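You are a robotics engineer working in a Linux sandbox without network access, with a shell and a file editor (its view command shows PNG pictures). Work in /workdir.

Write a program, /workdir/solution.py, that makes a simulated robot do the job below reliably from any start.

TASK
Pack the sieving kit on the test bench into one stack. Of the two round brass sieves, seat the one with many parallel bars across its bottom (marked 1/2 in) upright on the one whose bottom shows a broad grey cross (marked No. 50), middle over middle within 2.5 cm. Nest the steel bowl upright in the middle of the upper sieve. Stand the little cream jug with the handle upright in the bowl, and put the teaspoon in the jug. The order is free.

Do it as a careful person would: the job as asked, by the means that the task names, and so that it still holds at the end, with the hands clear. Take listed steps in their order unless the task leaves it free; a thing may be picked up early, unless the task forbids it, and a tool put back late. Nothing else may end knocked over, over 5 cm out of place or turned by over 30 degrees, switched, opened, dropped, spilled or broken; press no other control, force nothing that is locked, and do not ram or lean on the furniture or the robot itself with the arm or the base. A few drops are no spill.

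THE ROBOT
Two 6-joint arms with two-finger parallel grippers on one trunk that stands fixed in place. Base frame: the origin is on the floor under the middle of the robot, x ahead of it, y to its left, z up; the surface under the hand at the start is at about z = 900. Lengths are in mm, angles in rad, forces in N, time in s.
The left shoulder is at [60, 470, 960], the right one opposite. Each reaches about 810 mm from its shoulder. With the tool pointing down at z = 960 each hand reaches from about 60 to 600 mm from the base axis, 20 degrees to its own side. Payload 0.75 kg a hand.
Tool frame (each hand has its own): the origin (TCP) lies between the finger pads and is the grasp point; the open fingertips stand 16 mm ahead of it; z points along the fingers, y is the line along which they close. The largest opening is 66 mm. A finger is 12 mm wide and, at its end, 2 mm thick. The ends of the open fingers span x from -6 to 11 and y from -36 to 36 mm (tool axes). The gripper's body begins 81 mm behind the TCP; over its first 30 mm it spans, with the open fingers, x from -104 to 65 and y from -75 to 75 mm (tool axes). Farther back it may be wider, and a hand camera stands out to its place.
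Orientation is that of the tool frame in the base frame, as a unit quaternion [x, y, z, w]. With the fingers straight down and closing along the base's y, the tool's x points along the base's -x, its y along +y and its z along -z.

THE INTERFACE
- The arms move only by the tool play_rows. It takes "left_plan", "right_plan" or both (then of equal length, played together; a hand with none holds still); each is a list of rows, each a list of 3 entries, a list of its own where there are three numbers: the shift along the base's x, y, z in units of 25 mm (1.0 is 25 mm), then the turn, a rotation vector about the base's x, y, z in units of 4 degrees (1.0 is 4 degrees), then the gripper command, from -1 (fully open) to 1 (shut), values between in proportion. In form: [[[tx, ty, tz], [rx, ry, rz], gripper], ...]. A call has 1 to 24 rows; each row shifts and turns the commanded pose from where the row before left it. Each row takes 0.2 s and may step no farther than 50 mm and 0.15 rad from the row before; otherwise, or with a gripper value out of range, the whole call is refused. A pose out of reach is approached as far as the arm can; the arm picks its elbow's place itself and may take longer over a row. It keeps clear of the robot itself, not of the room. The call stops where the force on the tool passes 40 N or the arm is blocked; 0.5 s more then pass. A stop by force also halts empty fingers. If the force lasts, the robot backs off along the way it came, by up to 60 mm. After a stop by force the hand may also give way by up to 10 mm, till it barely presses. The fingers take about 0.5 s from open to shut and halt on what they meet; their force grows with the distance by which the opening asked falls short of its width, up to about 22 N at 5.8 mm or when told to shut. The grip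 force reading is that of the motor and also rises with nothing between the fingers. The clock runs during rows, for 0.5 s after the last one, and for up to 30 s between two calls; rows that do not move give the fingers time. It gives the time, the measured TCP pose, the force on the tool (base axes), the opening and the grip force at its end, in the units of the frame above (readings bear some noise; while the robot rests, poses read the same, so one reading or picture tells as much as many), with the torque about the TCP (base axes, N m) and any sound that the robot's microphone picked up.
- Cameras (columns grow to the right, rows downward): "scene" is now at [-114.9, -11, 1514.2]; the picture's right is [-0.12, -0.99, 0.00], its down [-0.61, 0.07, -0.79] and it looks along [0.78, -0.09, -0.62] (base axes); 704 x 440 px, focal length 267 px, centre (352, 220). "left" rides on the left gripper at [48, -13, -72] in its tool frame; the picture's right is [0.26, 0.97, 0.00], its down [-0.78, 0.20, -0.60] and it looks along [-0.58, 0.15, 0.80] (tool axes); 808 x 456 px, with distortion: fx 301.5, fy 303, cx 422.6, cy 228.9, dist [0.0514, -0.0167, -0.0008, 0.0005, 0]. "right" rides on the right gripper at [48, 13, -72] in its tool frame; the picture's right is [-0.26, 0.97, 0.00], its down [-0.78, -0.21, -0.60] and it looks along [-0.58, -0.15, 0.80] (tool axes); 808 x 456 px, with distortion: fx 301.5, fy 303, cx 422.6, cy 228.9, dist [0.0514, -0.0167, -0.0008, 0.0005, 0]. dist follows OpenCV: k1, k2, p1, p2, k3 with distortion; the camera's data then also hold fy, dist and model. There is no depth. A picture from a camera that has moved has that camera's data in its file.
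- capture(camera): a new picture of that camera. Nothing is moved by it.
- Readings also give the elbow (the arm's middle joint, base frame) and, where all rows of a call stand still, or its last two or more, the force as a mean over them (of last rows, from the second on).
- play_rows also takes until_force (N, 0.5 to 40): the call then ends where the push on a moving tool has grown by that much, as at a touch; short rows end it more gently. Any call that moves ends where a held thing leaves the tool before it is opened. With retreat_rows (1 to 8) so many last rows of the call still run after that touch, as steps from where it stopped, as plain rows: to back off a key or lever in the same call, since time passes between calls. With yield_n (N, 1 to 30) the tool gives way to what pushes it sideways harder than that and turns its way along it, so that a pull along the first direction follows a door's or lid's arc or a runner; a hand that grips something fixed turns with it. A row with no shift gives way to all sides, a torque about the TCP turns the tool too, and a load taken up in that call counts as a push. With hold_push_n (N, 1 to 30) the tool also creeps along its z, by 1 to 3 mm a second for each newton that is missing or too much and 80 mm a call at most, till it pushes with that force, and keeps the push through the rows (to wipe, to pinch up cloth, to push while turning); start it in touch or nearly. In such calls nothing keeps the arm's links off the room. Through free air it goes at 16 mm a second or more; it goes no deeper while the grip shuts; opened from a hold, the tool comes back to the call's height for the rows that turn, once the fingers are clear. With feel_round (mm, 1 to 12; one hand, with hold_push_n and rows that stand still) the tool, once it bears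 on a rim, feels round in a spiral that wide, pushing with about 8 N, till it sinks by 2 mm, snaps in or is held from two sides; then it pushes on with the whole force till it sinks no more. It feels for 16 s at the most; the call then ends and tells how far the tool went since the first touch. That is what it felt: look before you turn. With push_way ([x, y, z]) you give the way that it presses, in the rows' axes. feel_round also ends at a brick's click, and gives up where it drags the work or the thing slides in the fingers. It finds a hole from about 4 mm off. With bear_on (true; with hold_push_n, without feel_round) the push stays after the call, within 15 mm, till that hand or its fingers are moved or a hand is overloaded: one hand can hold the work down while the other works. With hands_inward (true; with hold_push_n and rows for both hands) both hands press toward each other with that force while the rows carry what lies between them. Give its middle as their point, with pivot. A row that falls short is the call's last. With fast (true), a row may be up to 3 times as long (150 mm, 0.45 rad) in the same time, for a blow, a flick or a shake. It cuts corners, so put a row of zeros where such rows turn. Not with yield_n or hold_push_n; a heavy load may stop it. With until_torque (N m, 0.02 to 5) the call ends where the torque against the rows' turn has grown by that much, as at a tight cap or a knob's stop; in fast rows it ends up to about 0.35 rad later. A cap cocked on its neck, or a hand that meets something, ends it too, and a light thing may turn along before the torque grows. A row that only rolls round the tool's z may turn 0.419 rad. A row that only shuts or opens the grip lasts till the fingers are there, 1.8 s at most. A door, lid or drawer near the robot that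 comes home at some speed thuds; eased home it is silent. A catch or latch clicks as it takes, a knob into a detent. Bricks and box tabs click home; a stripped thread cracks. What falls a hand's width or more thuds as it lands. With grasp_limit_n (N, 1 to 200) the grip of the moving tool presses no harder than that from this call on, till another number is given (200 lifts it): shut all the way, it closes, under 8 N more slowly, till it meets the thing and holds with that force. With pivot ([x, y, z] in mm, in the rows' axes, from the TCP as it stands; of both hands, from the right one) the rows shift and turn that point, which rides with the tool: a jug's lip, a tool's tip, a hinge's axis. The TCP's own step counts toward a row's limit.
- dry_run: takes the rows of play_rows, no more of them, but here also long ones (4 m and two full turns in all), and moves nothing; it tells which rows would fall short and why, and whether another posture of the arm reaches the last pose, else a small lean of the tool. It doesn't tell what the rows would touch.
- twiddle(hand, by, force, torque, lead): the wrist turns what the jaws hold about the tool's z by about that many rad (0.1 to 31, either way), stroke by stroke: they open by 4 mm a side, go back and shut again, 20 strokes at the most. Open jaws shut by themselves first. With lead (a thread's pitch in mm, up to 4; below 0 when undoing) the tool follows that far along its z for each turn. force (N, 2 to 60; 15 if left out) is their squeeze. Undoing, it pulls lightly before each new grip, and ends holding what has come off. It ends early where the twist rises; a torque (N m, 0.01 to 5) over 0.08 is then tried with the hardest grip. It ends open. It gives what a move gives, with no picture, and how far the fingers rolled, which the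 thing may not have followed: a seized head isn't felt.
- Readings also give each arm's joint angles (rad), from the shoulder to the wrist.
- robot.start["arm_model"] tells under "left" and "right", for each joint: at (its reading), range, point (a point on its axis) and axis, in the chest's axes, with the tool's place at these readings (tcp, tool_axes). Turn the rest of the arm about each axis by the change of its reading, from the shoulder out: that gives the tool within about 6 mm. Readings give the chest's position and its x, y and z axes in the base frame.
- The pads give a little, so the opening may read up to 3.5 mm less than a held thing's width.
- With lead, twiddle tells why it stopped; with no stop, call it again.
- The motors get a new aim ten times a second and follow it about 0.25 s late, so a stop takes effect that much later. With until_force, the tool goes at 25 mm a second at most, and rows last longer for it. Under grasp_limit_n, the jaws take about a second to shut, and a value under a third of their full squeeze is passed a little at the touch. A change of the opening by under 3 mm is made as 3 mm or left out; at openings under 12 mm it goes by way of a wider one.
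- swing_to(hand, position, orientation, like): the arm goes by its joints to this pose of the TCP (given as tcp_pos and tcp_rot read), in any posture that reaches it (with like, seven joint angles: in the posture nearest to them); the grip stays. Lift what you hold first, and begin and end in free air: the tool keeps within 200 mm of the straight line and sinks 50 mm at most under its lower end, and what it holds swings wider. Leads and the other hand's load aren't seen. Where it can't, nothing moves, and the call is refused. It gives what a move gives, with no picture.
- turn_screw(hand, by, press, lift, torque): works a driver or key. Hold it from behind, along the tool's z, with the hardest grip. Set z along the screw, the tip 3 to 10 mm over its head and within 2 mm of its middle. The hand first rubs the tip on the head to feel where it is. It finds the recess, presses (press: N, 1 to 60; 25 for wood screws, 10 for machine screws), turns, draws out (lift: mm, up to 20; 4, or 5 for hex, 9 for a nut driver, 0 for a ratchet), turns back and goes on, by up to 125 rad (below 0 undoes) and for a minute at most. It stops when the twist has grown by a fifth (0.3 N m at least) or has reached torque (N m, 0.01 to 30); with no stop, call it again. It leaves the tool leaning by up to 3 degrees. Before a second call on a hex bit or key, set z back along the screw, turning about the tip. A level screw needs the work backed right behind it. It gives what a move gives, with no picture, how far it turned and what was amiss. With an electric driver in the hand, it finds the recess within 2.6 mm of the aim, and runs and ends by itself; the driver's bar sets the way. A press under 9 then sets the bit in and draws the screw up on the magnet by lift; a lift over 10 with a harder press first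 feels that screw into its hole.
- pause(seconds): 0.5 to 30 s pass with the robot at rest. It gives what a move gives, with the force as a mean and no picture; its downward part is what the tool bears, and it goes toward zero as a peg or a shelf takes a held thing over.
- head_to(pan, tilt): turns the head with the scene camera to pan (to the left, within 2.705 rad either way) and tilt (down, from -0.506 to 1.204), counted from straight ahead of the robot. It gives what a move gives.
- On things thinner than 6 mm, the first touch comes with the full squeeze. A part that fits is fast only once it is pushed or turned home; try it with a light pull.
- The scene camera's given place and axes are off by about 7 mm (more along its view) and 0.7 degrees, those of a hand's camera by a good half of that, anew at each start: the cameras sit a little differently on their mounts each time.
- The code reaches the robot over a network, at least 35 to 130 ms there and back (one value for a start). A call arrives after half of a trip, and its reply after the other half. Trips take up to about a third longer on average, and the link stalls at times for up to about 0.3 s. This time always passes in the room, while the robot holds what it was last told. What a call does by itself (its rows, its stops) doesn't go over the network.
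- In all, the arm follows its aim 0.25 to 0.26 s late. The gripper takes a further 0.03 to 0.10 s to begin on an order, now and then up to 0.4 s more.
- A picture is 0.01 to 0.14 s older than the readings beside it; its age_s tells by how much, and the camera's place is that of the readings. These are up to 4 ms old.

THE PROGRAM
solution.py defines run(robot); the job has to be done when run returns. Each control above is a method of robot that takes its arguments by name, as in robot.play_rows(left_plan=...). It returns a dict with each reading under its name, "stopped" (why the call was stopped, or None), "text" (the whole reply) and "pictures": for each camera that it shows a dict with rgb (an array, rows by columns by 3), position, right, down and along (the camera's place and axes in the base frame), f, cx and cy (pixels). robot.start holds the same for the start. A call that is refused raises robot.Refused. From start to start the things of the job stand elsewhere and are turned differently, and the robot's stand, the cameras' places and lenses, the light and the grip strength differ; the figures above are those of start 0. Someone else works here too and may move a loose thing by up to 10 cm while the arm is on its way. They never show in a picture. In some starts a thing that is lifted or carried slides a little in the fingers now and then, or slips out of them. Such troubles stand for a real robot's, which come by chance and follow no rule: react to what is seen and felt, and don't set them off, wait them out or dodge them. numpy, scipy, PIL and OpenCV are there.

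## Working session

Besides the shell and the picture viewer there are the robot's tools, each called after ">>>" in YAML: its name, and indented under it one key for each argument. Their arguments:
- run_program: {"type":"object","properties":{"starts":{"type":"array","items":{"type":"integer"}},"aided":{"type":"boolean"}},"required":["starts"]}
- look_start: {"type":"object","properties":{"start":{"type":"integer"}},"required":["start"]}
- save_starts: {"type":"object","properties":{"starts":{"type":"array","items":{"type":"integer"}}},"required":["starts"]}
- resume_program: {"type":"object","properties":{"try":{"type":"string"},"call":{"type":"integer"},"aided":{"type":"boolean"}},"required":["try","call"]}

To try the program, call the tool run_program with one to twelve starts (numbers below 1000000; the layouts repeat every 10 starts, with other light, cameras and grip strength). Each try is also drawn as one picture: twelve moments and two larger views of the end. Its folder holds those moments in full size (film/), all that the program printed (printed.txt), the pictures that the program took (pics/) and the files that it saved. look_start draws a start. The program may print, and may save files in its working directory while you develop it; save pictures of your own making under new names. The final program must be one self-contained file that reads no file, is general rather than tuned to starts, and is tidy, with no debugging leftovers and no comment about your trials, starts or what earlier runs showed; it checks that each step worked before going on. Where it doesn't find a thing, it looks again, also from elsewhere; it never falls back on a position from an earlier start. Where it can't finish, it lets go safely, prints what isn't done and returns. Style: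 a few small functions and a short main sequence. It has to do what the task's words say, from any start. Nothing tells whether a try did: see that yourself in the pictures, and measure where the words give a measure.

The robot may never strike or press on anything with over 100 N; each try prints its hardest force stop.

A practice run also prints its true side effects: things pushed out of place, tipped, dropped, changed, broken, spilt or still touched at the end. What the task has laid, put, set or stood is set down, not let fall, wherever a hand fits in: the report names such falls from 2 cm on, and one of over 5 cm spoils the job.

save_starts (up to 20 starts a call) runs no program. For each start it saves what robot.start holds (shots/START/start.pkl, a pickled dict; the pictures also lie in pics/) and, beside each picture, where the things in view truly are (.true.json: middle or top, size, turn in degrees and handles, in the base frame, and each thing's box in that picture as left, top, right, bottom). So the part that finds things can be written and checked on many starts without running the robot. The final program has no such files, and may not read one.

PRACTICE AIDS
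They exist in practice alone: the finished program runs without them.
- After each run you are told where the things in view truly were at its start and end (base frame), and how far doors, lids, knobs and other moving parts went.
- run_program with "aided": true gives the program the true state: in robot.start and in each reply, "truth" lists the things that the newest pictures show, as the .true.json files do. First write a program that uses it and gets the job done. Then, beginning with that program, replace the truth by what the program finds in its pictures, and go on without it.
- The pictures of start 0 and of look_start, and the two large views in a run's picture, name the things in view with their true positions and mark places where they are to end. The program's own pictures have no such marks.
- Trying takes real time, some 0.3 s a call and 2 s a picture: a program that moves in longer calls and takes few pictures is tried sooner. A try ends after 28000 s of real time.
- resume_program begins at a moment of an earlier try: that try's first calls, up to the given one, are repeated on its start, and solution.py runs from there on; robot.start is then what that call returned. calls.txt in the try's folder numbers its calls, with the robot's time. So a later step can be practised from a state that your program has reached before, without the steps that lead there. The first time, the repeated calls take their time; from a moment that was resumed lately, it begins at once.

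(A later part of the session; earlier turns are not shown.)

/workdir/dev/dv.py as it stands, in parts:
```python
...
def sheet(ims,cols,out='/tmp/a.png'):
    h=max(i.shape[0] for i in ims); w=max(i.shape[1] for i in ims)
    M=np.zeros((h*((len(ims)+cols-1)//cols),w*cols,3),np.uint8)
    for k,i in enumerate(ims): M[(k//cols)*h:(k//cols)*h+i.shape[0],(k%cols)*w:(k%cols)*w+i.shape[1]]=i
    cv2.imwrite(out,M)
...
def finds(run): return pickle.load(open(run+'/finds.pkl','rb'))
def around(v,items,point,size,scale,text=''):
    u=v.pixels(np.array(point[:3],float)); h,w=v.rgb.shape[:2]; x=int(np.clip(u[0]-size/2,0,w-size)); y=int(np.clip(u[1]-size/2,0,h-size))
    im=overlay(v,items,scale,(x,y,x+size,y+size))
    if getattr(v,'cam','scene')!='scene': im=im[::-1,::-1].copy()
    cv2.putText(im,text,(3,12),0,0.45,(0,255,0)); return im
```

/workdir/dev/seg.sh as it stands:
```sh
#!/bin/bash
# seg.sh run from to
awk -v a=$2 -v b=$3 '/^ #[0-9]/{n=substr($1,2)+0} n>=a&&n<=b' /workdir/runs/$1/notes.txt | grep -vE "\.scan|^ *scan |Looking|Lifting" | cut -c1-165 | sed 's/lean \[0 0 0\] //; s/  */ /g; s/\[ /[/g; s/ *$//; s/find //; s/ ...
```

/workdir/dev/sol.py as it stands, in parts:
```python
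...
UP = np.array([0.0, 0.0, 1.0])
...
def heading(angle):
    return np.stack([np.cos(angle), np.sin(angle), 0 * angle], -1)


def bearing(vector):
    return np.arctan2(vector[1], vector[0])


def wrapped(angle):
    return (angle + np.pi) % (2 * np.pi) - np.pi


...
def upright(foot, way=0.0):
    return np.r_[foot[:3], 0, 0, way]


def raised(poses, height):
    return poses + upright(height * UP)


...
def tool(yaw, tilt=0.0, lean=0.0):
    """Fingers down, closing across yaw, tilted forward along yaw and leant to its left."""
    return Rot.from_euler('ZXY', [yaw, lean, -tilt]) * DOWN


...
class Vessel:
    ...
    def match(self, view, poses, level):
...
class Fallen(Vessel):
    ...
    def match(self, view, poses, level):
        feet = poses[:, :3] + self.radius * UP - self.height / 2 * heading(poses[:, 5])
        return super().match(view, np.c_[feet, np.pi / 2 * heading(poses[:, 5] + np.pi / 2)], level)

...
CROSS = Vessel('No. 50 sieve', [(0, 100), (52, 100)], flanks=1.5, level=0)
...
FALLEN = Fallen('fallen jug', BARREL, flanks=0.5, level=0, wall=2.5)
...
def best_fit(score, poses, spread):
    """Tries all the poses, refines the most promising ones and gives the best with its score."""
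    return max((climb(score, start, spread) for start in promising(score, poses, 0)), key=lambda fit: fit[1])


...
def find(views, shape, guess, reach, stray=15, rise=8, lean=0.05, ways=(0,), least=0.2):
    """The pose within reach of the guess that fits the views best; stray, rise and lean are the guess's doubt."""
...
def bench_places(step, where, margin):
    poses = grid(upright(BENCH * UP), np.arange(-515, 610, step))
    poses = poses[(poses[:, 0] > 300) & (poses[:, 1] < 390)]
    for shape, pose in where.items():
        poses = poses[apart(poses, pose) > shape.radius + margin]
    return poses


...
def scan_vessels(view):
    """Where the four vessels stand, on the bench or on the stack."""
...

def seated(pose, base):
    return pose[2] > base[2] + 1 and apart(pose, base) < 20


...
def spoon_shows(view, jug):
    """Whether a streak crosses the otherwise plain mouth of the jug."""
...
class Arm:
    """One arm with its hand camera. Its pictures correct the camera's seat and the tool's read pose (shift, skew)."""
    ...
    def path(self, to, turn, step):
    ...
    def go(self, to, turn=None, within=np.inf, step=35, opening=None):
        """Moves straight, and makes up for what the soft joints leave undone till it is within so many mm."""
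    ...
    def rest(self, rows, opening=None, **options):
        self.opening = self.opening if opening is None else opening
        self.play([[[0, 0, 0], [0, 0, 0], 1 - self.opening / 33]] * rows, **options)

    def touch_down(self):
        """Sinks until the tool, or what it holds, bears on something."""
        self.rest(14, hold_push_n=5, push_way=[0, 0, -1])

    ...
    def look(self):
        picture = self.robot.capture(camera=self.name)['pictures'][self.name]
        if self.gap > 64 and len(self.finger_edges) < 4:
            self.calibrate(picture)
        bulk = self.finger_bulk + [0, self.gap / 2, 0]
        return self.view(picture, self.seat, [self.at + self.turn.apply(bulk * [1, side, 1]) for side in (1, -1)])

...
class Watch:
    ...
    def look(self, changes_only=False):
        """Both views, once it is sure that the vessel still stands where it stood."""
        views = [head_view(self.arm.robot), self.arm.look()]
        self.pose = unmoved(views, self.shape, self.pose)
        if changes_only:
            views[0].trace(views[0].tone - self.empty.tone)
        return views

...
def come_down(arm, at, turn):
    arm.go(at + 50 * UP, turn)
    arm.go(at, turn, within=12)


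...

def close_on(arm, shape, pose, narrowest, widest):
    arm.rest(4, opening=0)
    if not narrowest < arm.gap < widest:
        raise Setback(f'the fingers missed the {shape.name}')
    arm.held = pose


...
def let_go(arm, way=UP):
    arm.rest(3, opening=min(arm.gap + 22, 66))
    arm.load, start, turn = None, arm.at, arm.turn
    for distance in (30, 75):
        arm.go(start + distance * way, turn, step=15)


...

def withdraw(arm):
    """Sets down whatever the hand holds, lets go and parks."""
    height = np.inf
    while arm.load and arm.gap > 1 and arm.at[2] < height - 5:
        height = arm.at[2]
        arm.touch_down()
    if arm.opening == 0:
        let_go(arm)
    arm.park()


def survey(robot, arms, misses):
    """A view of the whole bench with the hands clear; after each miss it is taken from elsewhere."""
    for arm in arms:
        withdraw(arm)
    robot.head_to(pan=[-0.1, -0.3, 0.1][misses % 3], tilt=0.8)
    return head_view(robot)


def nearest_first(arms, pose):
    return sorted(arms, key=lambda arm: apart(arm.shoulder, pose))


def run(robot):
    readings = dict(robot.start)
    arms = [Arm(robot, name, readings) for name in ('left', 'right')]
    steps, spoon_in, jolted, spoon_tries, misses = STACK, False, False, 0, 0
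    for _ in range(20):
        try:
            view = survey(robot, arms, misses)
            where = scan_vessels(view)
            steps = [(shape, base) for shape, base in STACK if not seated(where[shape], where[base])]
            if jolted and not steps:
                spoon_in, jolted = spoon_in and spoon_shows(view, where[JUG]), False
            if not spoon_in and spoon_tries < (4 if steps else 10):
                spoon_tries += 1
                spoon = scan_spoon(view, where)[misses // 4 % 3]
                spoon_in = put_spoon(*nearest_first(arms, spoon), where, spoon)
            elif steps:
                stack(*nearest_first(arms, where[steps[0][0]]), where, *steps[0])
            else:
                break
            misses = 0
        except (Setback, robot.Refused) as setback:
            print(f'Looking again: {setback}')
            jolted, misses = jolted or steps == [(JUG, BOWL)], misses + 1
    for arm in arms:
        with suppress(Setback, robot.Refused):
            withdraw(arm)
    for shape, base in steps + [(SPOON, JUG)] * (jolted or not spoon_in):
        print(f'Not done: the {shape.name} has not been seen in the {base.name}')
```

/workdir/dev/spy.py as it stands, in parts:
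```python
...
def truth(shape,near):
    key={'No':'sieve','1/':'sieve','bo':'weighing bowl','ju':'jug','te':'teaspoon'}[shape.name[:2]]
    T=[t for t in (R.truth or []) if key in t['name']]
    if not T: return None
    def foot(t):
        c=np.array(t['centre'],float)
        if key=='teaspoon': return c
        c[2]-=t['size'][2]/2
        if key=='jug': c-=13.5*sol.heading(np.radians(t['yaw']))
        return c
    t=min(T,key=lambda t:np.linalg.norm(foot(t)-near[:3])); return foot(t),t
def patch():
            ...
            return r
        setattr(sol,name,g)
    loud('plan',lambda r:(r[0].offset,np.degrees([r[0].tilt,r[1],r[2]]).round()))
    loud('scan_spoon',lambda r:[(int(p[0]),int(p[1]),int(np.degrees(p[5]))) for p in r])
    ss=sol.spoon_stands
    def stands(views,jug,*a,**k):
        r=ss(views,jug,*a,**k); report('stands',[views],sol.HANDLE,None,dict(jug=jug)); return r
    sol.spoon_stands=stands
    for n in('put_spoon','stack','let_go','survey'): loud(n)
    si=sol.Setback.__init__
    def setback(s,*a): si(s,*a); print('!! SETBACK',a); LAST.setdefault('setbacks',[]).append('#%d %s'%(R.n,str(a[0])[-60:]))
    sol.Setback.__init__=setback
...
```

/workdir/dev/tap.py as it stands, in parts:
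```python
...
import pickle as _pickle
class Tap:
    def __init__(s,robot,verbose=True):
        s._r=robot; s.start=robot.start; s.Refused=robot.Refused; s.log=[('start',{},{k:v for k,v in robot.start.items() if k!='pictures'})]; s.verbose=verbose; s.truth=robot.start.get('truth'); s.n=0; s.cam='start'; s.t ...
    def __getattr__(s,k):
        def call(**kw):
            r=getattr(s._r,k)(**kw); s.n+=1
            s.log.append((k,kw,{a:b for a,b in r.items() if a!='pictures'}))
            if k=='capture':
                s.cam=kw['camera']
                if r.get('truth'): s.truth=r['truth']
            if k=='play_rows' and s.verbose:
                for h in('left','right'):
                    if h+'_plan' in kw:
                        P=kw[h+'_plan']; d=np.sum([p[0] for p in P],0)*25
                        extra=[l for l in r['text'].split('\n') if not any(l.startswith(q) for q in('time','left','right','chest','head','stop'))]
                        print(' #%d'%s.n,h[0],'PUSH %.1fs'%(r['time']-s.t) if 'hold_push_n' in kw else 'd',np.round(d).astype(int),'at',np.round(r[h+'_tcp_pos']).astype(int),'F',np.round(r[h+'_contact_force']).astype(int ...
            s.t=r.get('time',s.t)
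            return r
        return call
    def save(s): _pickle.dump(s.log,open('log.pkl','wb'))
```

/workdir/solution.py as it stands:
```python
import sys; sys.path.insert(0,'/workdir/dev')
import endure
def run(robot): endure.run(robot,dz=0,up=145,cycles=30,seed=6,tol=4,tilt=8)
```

View /tmp/a.png

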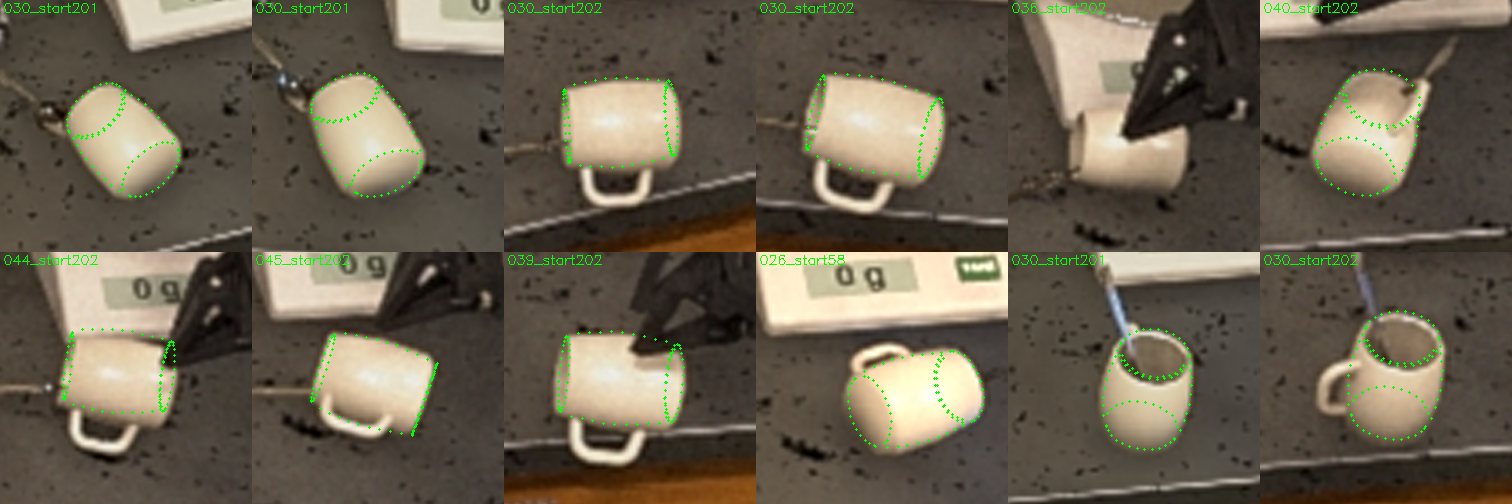

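```bash
cd /workdir; python - <<'E'
s=open('dev/sol.py').read()
def rep(a,b):
    global s
    assert s.count(a)==1,a
    s=s.replace(a,b)
rep('''def seated(pose, base):''','''def scan_fallen(view, where):
    """Where on the bench the jug may lie on its side."""
    places = bench_places(8, {CROSS: where[CROSS]}, 20)
    places = np.concatenate([places + upright(0 * UP, way) for way in np.radians(np.arange(0, 180, 15))])
    return best_fit(lambda poses, level: FALLEN.match(view, poses, level), places, [5, 5, 0, 0, 0, 0.1])[0]


def seated(pose, base):''')
rep('''def withdraw(arm):''','''def stand_up(arm, pose):
    """Pinches the fallen jug lightly at its mouth, so that it swings upright as it is raised."""
    out = bearing(pose[:3] - arm.shoulder)
    yaw = out + wrapped(2 * (pose[5] - out)) / 2
    come_down(arm, pose[:3] - 80 * heading(yaw) + 150 * UP, tool(yaw))
    ways = np.radians([-15, 0, 15, 165, 180, 195])
    pose = find([arm.look()], FALLEN, pose, 44, stray=25, rise=10, lean=0.001, ways=ways, least=0.5)
    yaw += wrapped(2 * (pose[5] - yaw)) / 2
    arm.go(pose[:3] + 30 * heading(pose[5]) + 100 * UP, tool(yaw), within=6)
    pose = find([arm.look()], FALLEN, pose, 20, stray=10, rise=5, lean=0.001, least=0.35)
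    at = pose[:3] + 30 * heading(pose[5]) + 39 * UP
    for height, within in ((40, 3), (20, np.inf), (0, 4)):
        arm.go(at + height * UP, tool(yaw), within, step=12)
    close_on(arm, FALLEN, pose, 48, 65, force=3)
    arm.go(at - 30 * heading(pose[5]) + 60 * UP, step=6)
    arm.touch_down()
    let_go(arm)


def withdraw(arm):''')
rep('''def close_on(arm, shape, pose, narrowest, widest):
    arm.rest(4, opening=0)
''','''def close_on(arm, shape, pose, narrowest, widest, force=200):
    arm.rest(4 if force > 20 else 9, opening=0, grasp_limit_n=force)
''')
rep("if jolted and not steps:","if jolted and not misses:")
rep('''            if not spoon_in and spoon_tries''','''            if jolted and misses % 2:
                fallen = scan_fallen(view, where)
                stand_up(nearest_first(arms, fallen)[0], fallen)
            elif not spoon_in and spoon_tries''')
open('dev/sol.py','w').write(s)
p=open('dev/spy.py').read()
p=p.replace("'te':'teaspoon'}","'te':'teaspoon','fa':'jug'}").replace("for n in('put_spoon',","for n in('stand_up','put_spoon',")
open('dev/spy.py','w').write(p)
t=open('dev/tap.py').read()
t=t.replace("(r['stopped'] or '').split('): ')[-1][:60],extra or '')","(r['stopped'] or '').split('): ')[-1][:60],extra or '',*([(np.round(t['centre']).astype(int).tolist(),t['tilt']) for t in r.get('truth') or [] if 'jug' in t['name'] or 'spoon' in t['name']] if Tap.jug and P[-1][2]>0.9 else []))").replace("class Tap:\n","class Tap:\n    jug=False\n")
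open('dev/tap.py','w').write(t)
E
cat > dev/wrap2.py <<'E'
import sys; sys.path.insert(0,'/workdir/dev')
import spy, sol, tap
tap.Tap.jug=True
def main(robot):
    readings=dict(robot.start); arms=[sol.Arm(robot,n,readings) for n in('left','right')]
    view=sol.survey(robot,arms,0); where=sol.scan_vessels(view); f=sol.scan_fallen(view,where); print('fallen',f.round(2))
    try: sol.stand_up(sol.nearest_first(arms,f)[0],f)
    except sol.Setback: pass
    view=sol.survey(robot,arms,0); where=sol.scan_vessels(view); print('spoon shows',sol.spoon_shows(view,where[sol.JUG]))
def run(robot):
    sol.run=main; spy.run(robot)
E
cp dev/wrap2.py solution.py
```

```text
(no output)
```

>>> resume_program:
  try: "030_start202"
  call: 146
  aided: true

```text
start 202: the program ran to its end; ended at 222 s after 14 calls; force stops 0; side effects: creamer jug was dropped, not set down; creamer jug was let fall 21 cm into its place; picture: runs/046_start202/film.png
truly, at the start (base frame, mm): test sieve middle [480.0, 210.0, 926.0], turned 0.0 degrees; test sieve middle [442.0, -18.0, 926.0], turned -85.0 degrees; weighing bowl middle [438.0, -396.0, 930.0], turned 172.0 degrees; creamer jug middle [394.0, -242.0, 937.0], turned 98.0 degrees; teaspoon middle [460.0, -165.0, 907.0], turned 0.0 degrees; pan of damp stone middle [460.0, 440.0, 952.0], turned -87.0 degrees; pan of damp stone middle [460.0, 440.0, 917.0], turned -90.0 degrees; tin of asphalt binder middle [460.0, 610.0, 927.0], turned 0.0 degrees; asphalt core middle [460.0, 720.0, 931.0], turned 0.0 degrees; sample cup middle [610.0, 440.0, 955.0], turned 0.0 degrees; sample oven power switch middle [556.0, 665.0, 957.0], turned to -12.0 degrees (shut -12.0, open 12.0); sample oven door middle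 [545.0, 773.0, 1137.0], turned to 0.0 degrees (shut 0.0, open 110.0); gauge plunger middle [705.0, -100.0, 1093.0], slid to -0.0 (shut 0.0, open 75.0)
truly, at the end (base frame, mm): test sieve middle [442.0, -22.0, 978.0], turned -28.0 degrees; test sieve middle [442.0, -18.0, 926.0], turned -85.0 degrees; weighing bowl middle [442.0, -16.0, 986.0], turned -147.0 degrees; creamer jug middle [393.0, -248.0, 937.0], turned 104.0 degrees; teaspoon middle [403.0, -246.0, 963.0], turned -96.0 degrees; pan of damp stone middle [460.0, 440.0, 952.0], turned -87.0 degrees; pan of damp stone middle [460.0, 440.0, 917.0], turned -90.0 degrees; tin of asphalt binder middle [460.0, 610.0, 927.0], turned 0.0 degrees; asphalt core middle [460.0, 720.0, 931.0], turned 0.0 degrees; bench balance tare key middle [599.0, -455.0, 938.0], slid to -0.0 (shut 0.0, open 3.0); sample oven power switch middle [556.0, 665.0, 957.0], turned to -12.0 degrees (shut -12.0, open 12.0); sample cup middle [610.0, 440.0, 955.0], turned 0.0 degrees; sample oven door middle [545.0, 773.0, 1137.0], turned to 0.0 degrees (shut 0.0, open 110.0)
truly, parts that move: sample oven power switch turns from -12 (shut) to 12 (open) degrees: -12 at the start, -12 to -12 on the way, -12 at the end; sample oven door turns from 0 (shut) to 110 (open) degrees: 0 at the start, 0 to 0 on the way, 0 at the end; gauge plunger slides from 0 (shut) to 75 (open) mm: -0 at the start, -0 to -0 on the way, -0 at the end; bench balance tare key slides from 0 (shut) to 3 (open) mm: -0 at the start, -0 to -0 on the way, -0 at the end; bags drawer slides from 0 (shut) to 368 (open) mm: 0 at the start, 0 to 0 on the way, 0 at the end; hot plate dial turns from 0 (shut) to 140 (open) degrees: 0 at the start, 0 to 0 on the way, 0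 at the end
['#8 the fallen jug is not to be seen']
```

```bash
cd /workdir; dev/seg.sh $(ls runs | tail -1) 0 99
```

```text
== survey []
fallen [3.9529e+02 -2.5182e+02 9.0000e+02 0.0000e+00 0.0000e+00 -3.9000e-01]
== stand_up [right]
 #3 r d [70 249 -107] at [314 -225 1102] F [-10 -11 -8] gap 66.0
 #4 r d [7 4 -52] at [322 -218 1056] F [0 1 6] gap 66.0
 [r5] fallen jug q0.59 [409 -291 890] d[14 -39 -10] lean [0 0 -40] ERR [13 -31 -10] true [396 -260 900] tilt 0 yaw 103.0
 #6 r d [110 -92 -66] at [429 -313 984] F [-14 -5 -4] gap 66.0
 #7 r d [3 3 5] at [435 -312 988] F [-14 -6 -5] gap 66.0
!! SETBACK (the fallen jug is not to be seen,)
 [r8] fallen jug q0.13 [413 -271 885] d[4 20 -5] lean [0 0 -37] ERR [17 -10 -15] true [396 -261 900] tilt 0 yaw 104.0
== survey []
 #9 r d [0 0 102] at [436 -310 1086] F [-9 -4 -9] gap 66.0
 #10 r d [-186 -160 74] at [255 -466 1168] F [10 0 9] gap 66.0
 [s12] jug q0.70 [388 -249 899] d[0 1 -1] lean [0 0 -25] ERR [-8 12 0] true [396 -261 900] tilt 0 yaw 104.0
spoon shows False
```

```bash
cd /workdir; ls runs/046_start202/v0*; tail -2 runs/045_start202/calls.txt runs/044_start202/calls.txt runs/040_start202/calls.txt runs/036_start202/calls.txt; python - <<'E'
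import sys,cv2,numpy as np
sys.path.insert(0,'dev'); import dv
F=dv.finds('runs/046_start202'); ims=[]
for f in F:
    if 'jug' in f['shape'] and f['kind']=='find':
        v=dv.view('runs/046_start202',f['views'][0]); c=f['views'][0]['cam']=='scene'
        ims.append(dv.around(v,[],f['pose'][:3]+[0,0,50],60 if c else 360,6 if c else 1))
dv.sheet(ims,3)
E
```

```text
runs/046_start202/v002s.jpg
runs/046_start202/v005r.jpg
runs/046_start202/v008r.jpg
runs/046_start202/v012s.jpgtail: option used in invalid context -- 2
```

View /tmp/a.png

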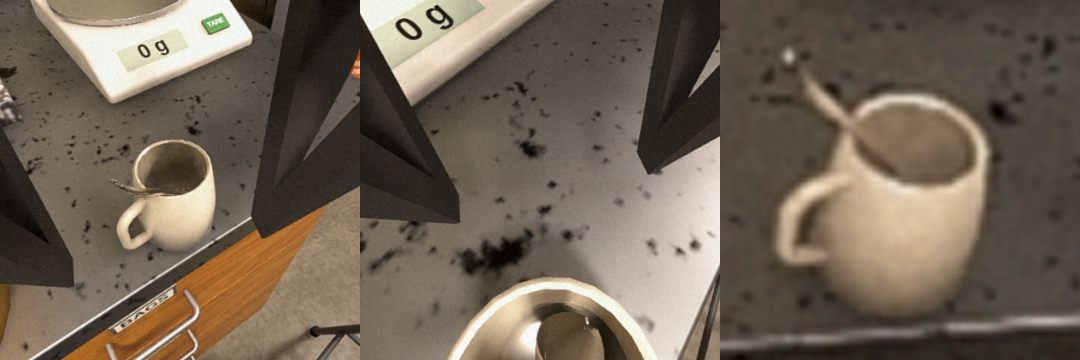

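>>> resume_program:
  try: "030_start201"
  call: 196
  aided: true

```text
start 201: the program ran to its end; ended at 294 s after 13 calls; force stops 0; side effects: creamer jug was dropped, not set down; creamer jug was let fall 22 cm into its place; picture: runs/047_start201/film.png
truly, at the start (base frame, mm): test sieve middle [427.0, 249.0, 926.0], turned 179.0 degrees; test sieve middle [430.0, 30.0, 926.0], turned 0.0 degrees; weighing bowl middle [400.0, -377.0, 930.0], turned -115.0 degrees; creamer jug middle [381.0, -224.0, 937.0], turned 3.0 degrees; teaspoon middle [410.0, -115.0, 907.0], turned 0.0 degrees; pan of damp stone middle [410.0, 490.0, 952.0], turned -87.0 degrees; pan of damp stone middle [410.0, 490.0, 917.0], turned -90.0 degrees; tin of asphalt binder middle [410.0, 660.0, 927.0], turned 0.0 degrees; sample cup middle [560.0, 490.0, 955.0], turned 0.0 degrees; sample oven power switch middle [506.0, 715.0, 957.0], turned to -12.0 degrees (shut -12.0, open 12.0); asphalt core middle [410.0, 770.0, 931.0], turned 0.0 degrees; bench balance tare key middle [549.0, -405.0, 938.0], slid to -0.0 (shut 0.0, open 3.0); gauge plunger middle [655.0, -50.0, 1093.0], slid to -0.0 (shut 0.0, open 75.0); sample oven door middle [495.0, 823.0, 1137.0], turned to 0.0 degrees (shut 0.0, open 110.0); hot plate dial middle [584.0, 235.0, 939.0], turned to 0.0 degrees (shut 0.0, open 140.0)
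truly, at the end (base frame, mm): test sieve middle [430.0, 29.0, 978.0], turned 162.0 degrees; test sieve middle [430.0, 30.0, 926.0], turned 0.0 degrees; weighing bowl middle [430.0, 31.0, 986.0], turned -94.0 degrees; creamer jug middle [366.0, -245.0, 937.0], turned -2.0 degrees; teaspoon middle [372.0, -243.0, 965.0], turned -173.0 degrees; pan of damp stone middle [410.0, 490.0, 952.0], turned -87.0 degrees; pan of damp stone middle [410.0, 490.0, 917.0], turned -90.0 degrees; tin of asphalt binder middle [410.0, 660.0, 927.0], turned 0.0 degrees; sample cup middle [560.0, 490.0, 955.0], turned 0.0 degrees; bench balance tare key middle [549.0, -405.0, 938.0], slid to -0.0 (shut 0.0, open 3.0); asphalt core middle [410.0, 770.0, 931.0], turned 0.0 degrees; sample oven door middle [495.0, 823.0, 1137.0], turned to 0.0 degrees (shut 0.0, open 110.0)
truly, parts that move: sample oven power switch turns from -12 (shut) to 12 (open) degrees: -12 at the start, -12 to -12 on the way, -12 at the end; bench balance tare key slides from 0 (shut) to 3 (open) mm: -0 at the start, -0 to -0 on the way, -0 at the end; gauge plunger slides from 0 (shut) to 75 (open) mm: -0 at the start, -0 to -0 on the way, -0 at the end; sample oven door turns from 0 (shut) to 110 (open) degrees: 0 at the start, 0 to 0 on the way, 0 at the end; hot plate dial turns from 0 (shut) to 140 (open) degrees: 0 at the start, 0 to 0 on the way, 0 at the end; bags drawer slides from 0 (shut) to 368 (open) mm: 0 at the start, 0 to 0 on the way, 0 at the end
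['#8 the fallen jug is not to be seen']
```

```bash
cd /workdir; dev/seg.sh $(ls runs | tail -1) 0 99
```

```text
== survey []
fallen [543.93 56.52 900. 0. 0. 2.03]
== stand_up [left]
 #3 l d [259 -339 -61] at [465 185 1107] F [-11 8 -6] gap 65.3
 #4 l d [43 -57 -57] at [468 180 1100] F [2 0 7] gap 65.3
 #5 l d [40 -52 -50] at [471 178 1094] F [-10 7 -3] gap 65.3
 #6 l d [38 -50 -45] at [473 174 1088] F [-6 4 -1] gap 65.3
 #7 l d [35 -46 -38] at [473 173 1086] F [0 1 3] gap 65.3
!! SETBACK (the fallen jug is not to be seen,)
 [l8] fallen jug q0.24 [506 20 904] d[-38 -37 4] lean [0 0 98] ERR [154 265 4] true [353 -245 900] tilt 0 yaw -2.0
== survey []
 #9 l d [-223 297 74] at [255 467 1164] F [10 -1 9] gap 65.3
 [s11] jug q0.77 [348 -242 899] d[0 0 -1] lean [0 0 -26] ERR [-4 2 0] true [353 -245 900] tilt 0 yaw -2.0
spoon shows True
```

```bash
cd /workdir; ls; ls dev; wc -l dev/sol.py dev/sol_v8.py
```

```text
dev
pics
runs
shots
solution.py
start0
__pycache__
cam.py
cases.pkl
cases.py
crop.py
digest.py
dv.py
efit.py
endure.py
fing.py
mock.py
mont.py
mot.py
probe1.py
probe2.py
refit.py
regress.py
seg.sh
sol.py
sol_v1.py
sol_v2.py
sol_v3.py
sol_v4.py
sol_v5.py
sol_v6.py
sol_v7.py
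sol_v8.py
spy.py
t1.py
t10.py
t11.py
t12.py
t13.py
t14.py
t15.py
t16.py
t17.py
t18.py
t19.py
t2.py
t20.py
t21.py
t22.py
t23.py
t24.py
t25.py
t26.py
t27.py
t28.py
t29.py
t3.py
t30.py
t31.py
t32.py
t33.py
t34.py
t35.py
t36.py
t37.py
t38.py
t39.py
t4.py
t5.py
t6.py
t7.py
t8.py
t9.py
tap.py
vis.py
wrap.py
wrap1.py
wrap2.py
xlib.py
  866 dev/sol.py
  817 dev/sol_v8.py
 1683 total
```

```bash
cd /workdir; sed -n 1,420p dev/sol.py
```

```text
"""Packs the sieving kit into one stack: spoon in jug, sieve on sieve, bowl in sieve, jug in bowl.

Each round begins with a look over the bench and does the first step that is still open.
Things are found by matching their outlines to the edges in a picture: roughly with the head's camera, then
closely with the camera of the hand that takes them. The head and the free hand watch each setting down.
A pose is a thing's foot (x, y, z), its lean (about x, about y) and its heading, in mm and rad.
"""
import itertools
from collections import namedtuple
from contextlib import suppress

import cv2
import numpy as np
from scipy.spatial.transform import Rotation as Rot

BENCH = 900.0
UP = np.array([0.0, 0.0, 1.0])
DOWN = Rot.from_quat([0, 1, 0, 0])
REACH = 570.0  # comfortable distance from shoulder to wrist
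WRIST = 200.0  # from wrist to TCP
RNG = np.random.default_rng(0)


class Setback(Exception):
    """A step did not work and has to begin again with a new look."""


# Geometry

def heading(angle):
    return np.stack([np.cos(angle), np.sin(angle), 0 * angle], -1)


def bearing(vector):
    return np.arctan2(vector[1], vector[0])


def wrapped(angle):
    return (angle + np.pi) % (2 * np.pi) - np.pi


def apart(a, b):
    return np.linalg.norm(a[..., :2] - b[..., :2], axis=-1)


def upright(foot, way=0.0):
    return np.r_[foot[:3], 0, 0, way]


def raised(poses, height):
    return poses + upright(height * UP)


def leaning(poses):
    return Rot.from_rotvec(poses[..., 3:] * [1, 1, 0])


def attitude(poses):
    return leaning(poses) * Rot.from_rotvec(poses[..., 5:] * UP)


def posed(foot, turn):
    way = 2 * np.arctan2(*turn.as_quat()[2:])
    return np.r_[foot, (turn * Rot.from_rotvec(-way * UP)).as_rotvec()[:2], wrapped(way)]


def placed(points, poses):
    return points @ attitude(poses).as_matrix().transpose(0, 2, 1) + poses[:, None, :3]


def tool(yaw, tilt=0.0, lean=0.0):
    """Fingers down, closing across yaw, tilted forward along yaw and leant to its left."""
    return Rot.from_euler('ZXY', [yaw, lean, -tilt]) * DOWN


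def grid(pose, across, rises=(0,), leans=(0,), ways=(0,)):
    return pose + np.stack(np.meshgrid(across, across, rises, leans, leans, ways), -1).reshape(-1, 6)


# Pictures and outlines

def sample(image, pixels):
    flat = pixels.astype(np.float32).reshape(len(pixels), -1, 2)
    parts = [cv2.remap(image, flat[k:k + 30000], None, cv2.INTER_LINEAR) for k in range(0, len(flat), 30000)]
    return np.concatenate(parts).reshape(pixels.shape[:-1] + image.shape[2:])


def camera(picture):
    axes = np.array([picture['right'], picture['down'], picture['along']], float).T
    return np.array(picture['position'], float), axes


class View:
    """A picture with its camera, and the direction of its edges from coarse to fine."""

    def __init__(self, picture, eye, axes, blurs, hidden=()):
        self.rgb, self.eye, self.axes, self.blurs, self.hidden = picture['rgb'], eye, axes, blurs, hidden
        self.focal = np.array([picture['f'], picture.get('fy', picture['f'])])
        self.centre = np.array([picture['cx'], picture['cy']])
        self.bend = picture.get('dist', (0, 0))[:2]
        self.tone = cv2.GaussianBlur(np.sqrt(self.rgb.astype(np.float32) / 255), (0, 0), 0.7)
        self.trace(self.tone)

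    def trace(self, image):
        gx, gy = cv2.Sobel(image, -1, 1, 0) / 8, cv2.Sobel(image, -1, 0, 1) / 8
        field = np.dstack([(gx * gx - gy * gy).sum(2), (2 * gx * gy).sum(2)])
        field /= (gx * gx + gy * gy).sum(2, keepdims=True) + 0.02 ** 2
        for points in self.hidden:
            cv2.fillConvexPoly(field, cv2.convexHull(self.pixels(points).astype(np.int32)), (0, 0))
        coarse, medium, fine, stripes = (cv2.GaussianBlur(field, (0, 0), blur) for blur in self.blurs)
        self.edges = [coarse - stripes, medium - stripes, fine]

    def pixels(self, points):
        local = (points - self.eye) @ self.axes
        flat = local[..., :2] / np.maximum(local[..., 2:], 1)
        r2 = np.minimum((flat * flat).sum(-1, keepdims=True), 3)
        return flat * (1 + self.bend[0] * r2 + self.bend[1] * r2 * r2) * self.focal + self.centre

    def beside(self, points, place):
        """How far the points lie from the line of sight to a place."""
        return np.linalg.norm(np.cross(points - place, place - self.eye), axis=-1) / np.linalg.norm(place - self.eye)

    def along(self, lines, level):
        """For each piece of the lines, how clearly an edge runs along it (-1 to 1)."""
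        uv = self.pixels(lines)
        du, dv = np.moveaxis(np.diff(uv, axis=-2), -1, 0)
        edge = sample(self.edges[level], (uv[..., 1:, :] + uv[..., :-1, :]) / 2)
        return (edge[..., 0] * (dv * dv - du * du) - edge[..., 1] * 2 * du * dv) / (du * du + dv * dv + 1e-6)


def head_view(robot):
    picture = robot.capture(camera='scene')['pictures']['scene']
    return View(picture, *camera(picture), (2, 1.2, 0.7, 8))


class Vessel:
    """A round thing, given by its radius over its height; its outline is the rim, two flanks and the foot.

    Flanks and foot count by the given weight, and more where they are seen from the side.
    The level is the foot's height in the finished stack.
    """
    swivel = 0

    def __init__(self, name, profile, flanks, level, wall=0):
        z, r = np.array(profile, float).T
        self.name, self.flanks, self.level, self.wall = name, flanks, level, wall
        self.height, self.rim, self.radius = z[-1], r[-1], r.max()
        self.z = np.linspace(0, self.height, 11)
        self.r = np.interp(self.z, z, r)
        self.slope = np.gradient(self.r, self.z)

    def match(self, view, poses, level):
        turn = leaning(poses).as_matrix()
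        eye = np.einsum('nji,nj->ni', turn, view.eye - poses[:, :3])
        near, distance = np.arctan2(eye[:, 1:2], eye[:, :1]), np.hypot(eye[:, :1], eye[:, 1:2])
        graze = (self.r + self.slope * (eye[:, 2:] - self.z)) / distance
        half = np.arccos(np.clip(graze, -1, 1))
        sides = self.flanks + np.maximum(2.4 - 6 * np.abs(eye[:, 2:] - self.height) / distance, 0)
        flank = (np.abs(graze[:, 1:]) < 1) * sides * self.height / self.rim
        curves = [(near + half, self.r, self.z, flank), (near - half, self.r, self.z, flank)]
        total = weight = 0
        for angle, r, z, share in curves + self.ends(near, half, eye[:, 2:], sides):
            points = heading(angle) * np.reshape(r, (-1, 1)) + UP * np.reshape(z, (-1, 1))
            total = total + (view.along(points @ turn.transpose(0, 2, 1) + poses[:, None, :3], level) * share).sum(1)
            weight = weight + share.sum(1)
        return total / weight

    def ends(self, near, half, eye_level, sides):
        rim = (near + np.linspace(-np.pi, np.pi, 49), self.rim - self.wall, self.height, np.ones((1, 48)))
        foot = (near + half[:, :1] * np.linspace(-1, 1, 17), self.r[0], 0, half[:, :1] * sides * np.ones(16))
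        lip = (near + np.pi * np.linspace(0.5, 1.5, 25), self.rim, self.height, np.ones((1, 24)))
        return [rim, foot, lip] if self.wall else [rim, foot]


class Fallen(Vessel):
    """A vessel on its side. Its pose is that of the bench under its middle, headed like its mouth."""
    swivel = 0.1

    def match(self, view, poses, level):
        feet = poses[:, :3] + self.radius * UP - self.height / 2 * heading(poses[:, 5])
        return super().match(view, np.c_[feet, np.pi / 2 * heading(poses[:, 5] + np.pi / 2)], level)

    def ends(self, near, half, eye_level, sides):
        front, back = (near + turn + np.linspace(-1.3, 1.3, 13) for turn in (0, np.pi))
        inside, under, each = eye_level > self.height, eye_level < 0, np.full(12, 2.0)
        return [(front, self.rim, self.height, each[None]), (back, self.rim, self.height, inside * each),
                (back, self.rim - self.wall, self.height, inside * each),
                (front, self.r[0], 0, ~under * each), (back, self.r[0], 0, under * each)]


def stroke(start, end, side, count):
    return np.c_[np.linspace(start, end, count), np.full(count, side), np.full(count, 7)]


def oval(length, width, angles):
    return np.c_[46 + length * np.cos(angles), width * np.sin(angles), np.full(len(angles), 9)]


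class Spoon:
    """The teaspoon, or the part of it behind a given point. Lying flat, its foot is under its middle."""
    name, swivel = 'teaspoon', 0.04
    edge = np.array([(19, 2.1, 13), (10, 1.8, 12), (2, 1.8, 10), (-6, 2, 9), (-14, 2.3, 8), (-22, 2.7, 7),
                     (-30, 3.1, 6), (-38, 3.5, 6), (-46, 3.8, 5), (-55, 4.2, 5), (-63, 4.2, 4), (-68, 3.1, 3),
                     (-70, 0, 3)])
    middle, size = np.array([46, 0, 5.5]), np.array([24, 14.5, 5.5])  # of the scoop

    def __init__(self, behind):
        edge = self.edge[self.edge[:, 0] < behind]
        self.handle, self.whole = np.r_[edge, edge[-2::-1] * [1, -1, 1]], behind > self.middle[0]

    def scoop(self, eye):
        ray = (eye - self.middle) / self.size
        across = np.cross(ray, [1, 0, 0])
        axes = [axis / np.linalg.norm(axis) for axis in (np.cross(across, ray), across, ray)]
        return self.middle + self.size * (heading(np.linspace(-2.9, 2.9, 25)) @ axes)

    def match(self, view, poses, level):
        parts = [self.handle, self.scoop(attitude(poses[0]).inv().apply(view.eye - poses[0, :3]))][:1 + self.whole]
        scores = [view.along(placed(part, poses), level).mean(1) for part in parts]
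        return (np.mean(scores, 0) + np.min(scores, 0)) / 2


class LyingSpoon(Spoon):
    """On the bench the handle has the same grey on both sides, which tells it from the wall of a sieve."""

    def match(self, view, poses, level):
        lines = [placed(stroke(-66, 10, side, 8), poses) for side in (12, -12)]
        sides = np.array([sample(view.tone, view.pixels(line)) for line in lines])
        warmth = sides[..., :1] - sides[..., 2:]
        unlike = np.abs(sides[0] - sides[1]) / 2 + 2 * np.abs(warmth[0] - warmth[1]) + np.abs(warmth).mean(0) / 2
        return super().match(view, poses, level) - unlike.mean((1, 2))


CROSS = Vessel('No. 50 sieve', [(0, 100), (52, 100)], flanks=1.5, level=0)
BARS = Vessel('1/2 in sieve', [(0, 100), (52, 100)], flanks=0.7, level=52)
BOWL = Vessel('bowl', [(0, 50), (6, 58), (61, 77.5)], flanks=0.2, level=56)
BARREL = [(0, 26), (4, 28.5), (30, 31.7), (43, 31.5), (75, 27)]
JUG = Vessel('jug', BARREL, flanks=1, level=58, wall=2.5)
FALLEN = Fallen('fallen jug', BARREL, flanks=0.5, level=0, wall=2.5)
SPOON, HANDLE, LYING = Spoon(behind=70), Spoon(behind=-10), LyingSpoon(behind=70)
STACK = [(BARS, CROSS), (BOWL, BARS), (JUG, BOWL)]


# Finding things

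def climb(score, start, spread, count=250, rounds=15):
    """Cross-entropy search for the best score(trials, level), from coarse edges to fine ones."""
    best = mean = start
    cov = np.diag(np.square(spread))
    for k in range(rounds):
        trials = RNG.multivariate_normal(mean, cov, count)
        trials[0] = best
        scores = score(trials, 3 * k // rounds)
        elite = trials[np.argsort(-scores)[:count // 10]]
        best, mean, cov = elite[0], elite.mean(0), 0.3 * cov + 0.7 * np.cov(elite.T)
    return best, scores.max()


def peaks(poses, scores, count, distance):
    found = []
    while len(found) < count and len(poses):
        found.append(poses[scores.argmax()])
        keep = np.linalg.norm(poses[:, :3] - found[-1][:3], axis=1) > distance
        poses, scores = poses[keep], scores[keep]
    return found


def promising(score, poses, level):
    scores = np.concatenate([score(poses[k:k + 5000], level) for k in range(0, len(poses), 5000)])
    return peaks(poses, scores, 8, 10)


def best_fit(score, poses, spread):
    """Tries all the poses, refines the most promising ones and gives the best with its score."""
    return max((climb(score, start, spread) for start in promising(score, poses, 0)), key=lambda fit: fit[1])


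def accepted(shape, pose, quality, least=0.2):
    if quality < least:
        raise Setback(f'the {shape.name} is not to be seen')
    return pose


def find(views, shape, guess, reach, stray=15, rise=8, lean=0.05, ways=(0,), least=0.2):
    """The pose within reach of the guess that fits the views best; stray, rise and lean are the guess's doubt."""
    def score(poses, level):
        doubt = np.square((poses - guess)[:, :5] / [stray, stray, rise, lean, lean])
        penalty = 0.1 * np.tanh(doubt[:, :2].sum(1) / 20) + 0.005 * doubt[:, 2:].sum(1)
        return np.mean([shape.match(view, poses, level) for view in views], 0) - penalty

    rises = [-1.5 * rise, 0, 1.5 * rise] if rise > 5 else [0]
    leans = [-1.5 * lean, 0, 1.5 * lean] if lean > 0.05 else [0]
    poses = grid(guess, np.arange(-reach, reach + 1, 4 if len(leans) == 1 else 6), rises, leans, ways)
    return accepted(shape, *best_fit(score, poses, [5, 5, rise, lean, lean, shape.swivel]), least)


def bench_places(step, where, margin):
    poses = grid(upright(BENCH * UP), np.arange(-515, 610, step))
    poses = poses[(poses[:, 0] > 300) & (poses[:, 1] < 390)]
    for shape, pose in where.items():
        poses = poses[apart(poses, pose) > shape.radius + margin]
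    return poses


def stack_places(middle, level):
    poses = grid(upright(np.r_[middle[:2], BENCH + level]), np.arange(-30, 31, 5))
    return poses[apart(poses, middle) < 31]


def scan(view, shape, places):
    """The best of these places for the shape, with its score; those toward the bench's crowded back count less."""
    starts = promising(lambda poses, level: shape.match(view, poses, level), places, 1)
    poses = np.concatenate([grid(start, np.arange(-4, 5)) for start in starts])
    rays = poses - upright(view.eye)  # it may look a little nearer or farther than it is
    scores = np.max([shape.match(view, poses + share * rays, 2) for share in (-0.03, -0.015, 0, 0.015)], 0)
    best = np.argmax(scores - poses[:, 0] / 2000)
    return poses[best], scores[best]


def floor_contrast(view, sieve):
    """How much the sieve's bottom varies in broad patches: much for the cross or the bowl, little for bare bars."""
    floor = grid(upright(4 * UP), np.arange(-96, 97, 2))[:, :3].reshape(97, 97, 3)
    ray = view.eye - sieve[:3] - floor
    seen = (apart(floor, UP) < 88) & (apart(floor + ray * 48 / ray[..., 2:], UP) < 90)
    grey = np.log(sample(view.rgb, view.pixels(floor + sieve[:3])).mean(-1) + 5.0)
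    broad = cv2.GaussianBlur(grey * seen, (0, 0), 3.5) / (cv2.GaussianBlur(1.0 * seen, (0, 0), 3.5) + 1e-6)
    return broad[seen].std()


def handle_way(view, jug):
    """The direction in which a loop of the jug's own colour stands out from it, else one in which the jug hides it."""
    body = np.median(sample(view.rgb, view.pixels(jug[:3] + 45 * UP + 10 * heading(np.arange(7.0)))), 0)
    change = np.log((view.rgb + 8.0) / (body + 8))
    cream = np.exp(-(np.minimum(change.mean(2), 0) / 0.45) ** 2 - ((change[..., 0] - change[..., 2]) / 0.15) ** 2)
    loop = np.array([(38, 0, 60), (45, 0, 60), (51, 0, 55), (54, 0, 46), (54, 0, 36), (53, 0, 26), (46, 0, 20)])
    poses = grid(upright(jug), [0], ways=np.radians(np.arange(0, 360, 5)))
    points = placed(loop, poses)
    seen = sample(cream, view.pixels(points))
    stands_out = (seen - np.maximum(np.roll(seen, 4, 0), np.roll(seen, -4, 0))).clip(0) - 0.2
    clear = np.min([view.beside(points, jug[:3] + height * UP) for height in (25, 42, 58)], 0) > 38
    return poses[(stands_out * clear).sum(1).argmax(), 5]


def scan_sieves(view):
    """Both sieves with their scores, be they side by side or one on the other."""
    bench = bench_places(5, {}, 0)
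    first, upper = scan(view, BARS, bench), scan(view, BARS, raised(bench, BARS.level))
    second = scan(view, CROSS, bench_places(5, {BARS: first[0]}, 85))
    lower = scan(view, CROSS, stack_places(upper[0], 0))
    if upper[1] + lower[1] > first[1] + second[1]:
        return lower, upper
    return sorted([first, second], key=lambda fit: -floor_contrast(view, fit[0]))


def scan_vessels(view):
    """Where the four vessels stand, on the bench or on the stack."""
    where = {shape: accepted(shape, *fit) for shape, fit in zip((CROSS, BARS), scan_sieves(view))}
    filled = where[BARS][2] > BENCH + 1 and floor_contrast(view, where[BARS]) > 0.2
    for shape in (JUG, BOWL):
        loose = scan(view, shape, bench_places(5, where, shape.radius - 25))
        nested = scan(view, shape, stack_places(where[BARS], shape.level))
        where[shape] = accepted(shape, *(nested if filled and nested[1] > loose[1] - 0.15 else loose))
    where[JUG][5] = handle_way(view, where[JUG])
    return where


def scan_spoon(view, where):
    """Likely places of the spoon: a line and an oval that are lighter or warmer than the plain bench round them."""
    ground = np.log(cv2.medianBlur(view.rgb, 21) + np.float32(8))
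    change = np.log(cv2.GaussianBlur(view.rgb.astype(np.float32), (0, 0), 0.5) + 8) - ground
    warmth = cv2.GaussianBlur(change[..., 0] - change[..., 2], (0, 0), 0.7)
    shine = np.clip(np.maximum(change.mean(2) / 0.25, warmth / 0.15), 0, 1)
    marks = np.maximum(shine, np.clip(-change.mean(2) / 0.4, 0, 1))
    scoop = np.r_[oval(17, 10, np.linspace(0, 5.65, 10)), stroke(36, 56, 0, 3)]
    around = np.r_[stroke(-66, 10, 13, 8), stroke(-66, 10, -13, 8), stroke(-100, -82, 0, 3),
                   oval(35, 24, np.linspace(-2.2, 2.2, 11))]
    places, found = bench_places(3.5, where, 8), []
    places = places[places[:, 0] > min(pose[0] - shape.radius for shape, pose in where.items()) - 15]
    for way in np.radians(np.arange(0, 360, 5)):
        def seen(image, points, poses):
            return sample(image, view.pixels(placed(points, upright(0 * UP, way)[None]) + poses[:, None, :3]))

        line = seen(shine, stroke(-66, 18, 0, 12), places).mean(1)
        best = np.argsort(-line)[:1500]
        poses = places[best] + upright(0 * UP, way)
        shade = seen(ground, around, poses)
        uneven = np.abs(shade - np.median(shade, 1, keepdims=True)).mean((1, 2))
        scores = line[best] + seen(shine, scoop, poses).mean(1) - 2 * seen(marks, around, poses).mean(1) - 2 * uneven
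        found.append(np.c_[poses, scores][np.argsort(-scores)[:100]])
    found = np.concatenate(found)
    return peaks(found[:, :6], found[:, 6], 3, 60)


def scan_fallen(view, where):
    """Where on the bench the jug may lie on its side."""
    places = bench_places(8, {CROSS: where[CROSS]}, 20)
    places = np.concatenate([places + upright(0 * UP, way) for way in np.radians(np.arange(0, 180, 15))])
    return best_fit(lambda poses, level: FALLEN.match(view, poses, level), places, [5, 5, 0, 0, 0, 0.1])[0]


def seated(pose, base):
    return pose[2] > base[2] + 1 and apart(pose, base) < 20


def spoon_stands(changes, jug):
    """Whether a handle that leans out over the jug's rim has come into the picture."""
    poses = []
    for way, slope, roll in itertools.product(np.arange(0, 6.2, 0.15), (1.1, 1.2, 1.3), np.arange(0, 6.2, 0.785)):
        turn = Rot.from_euler('ZYX', [way, slope, roll])
        poses.append(posed(jug[:3] + JUG.height * UP - 21 * heading(way) - turn.apply([-10, 0, 8]), turn))
    spread = [3, 3, 1, 0.04, 0.04, 0.04]
    return best_fit(lambda trials, level: HANDLE.match(changes, trials, level), np.array(poses), spread)[1] > 0.33


def spoon_shows(view, jug):
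    """Whether a streak crosses the otherwise plain mouth of the jug."""
    jug = find([view], JUG, upright(jug, bearing(jug[:3] - view.eye)), 6, stray=3, rise=3, lean=0.001)
    mouth = grid(upright(JUG.height * UP), np.arange(-20, 21))[:, :3]
    grey = np.log(sample(view.rgb, view.pixels(placed(mouth, jug[None]))).mean(-1) + 8.0).reshape(41, 41)
    streaks = np.abs(grey[8:] + grey[:-8] - 2 * grey[4:-4]) * (apart(mouth, UP).reshape(41, 41)[4:-4] < 17)
```

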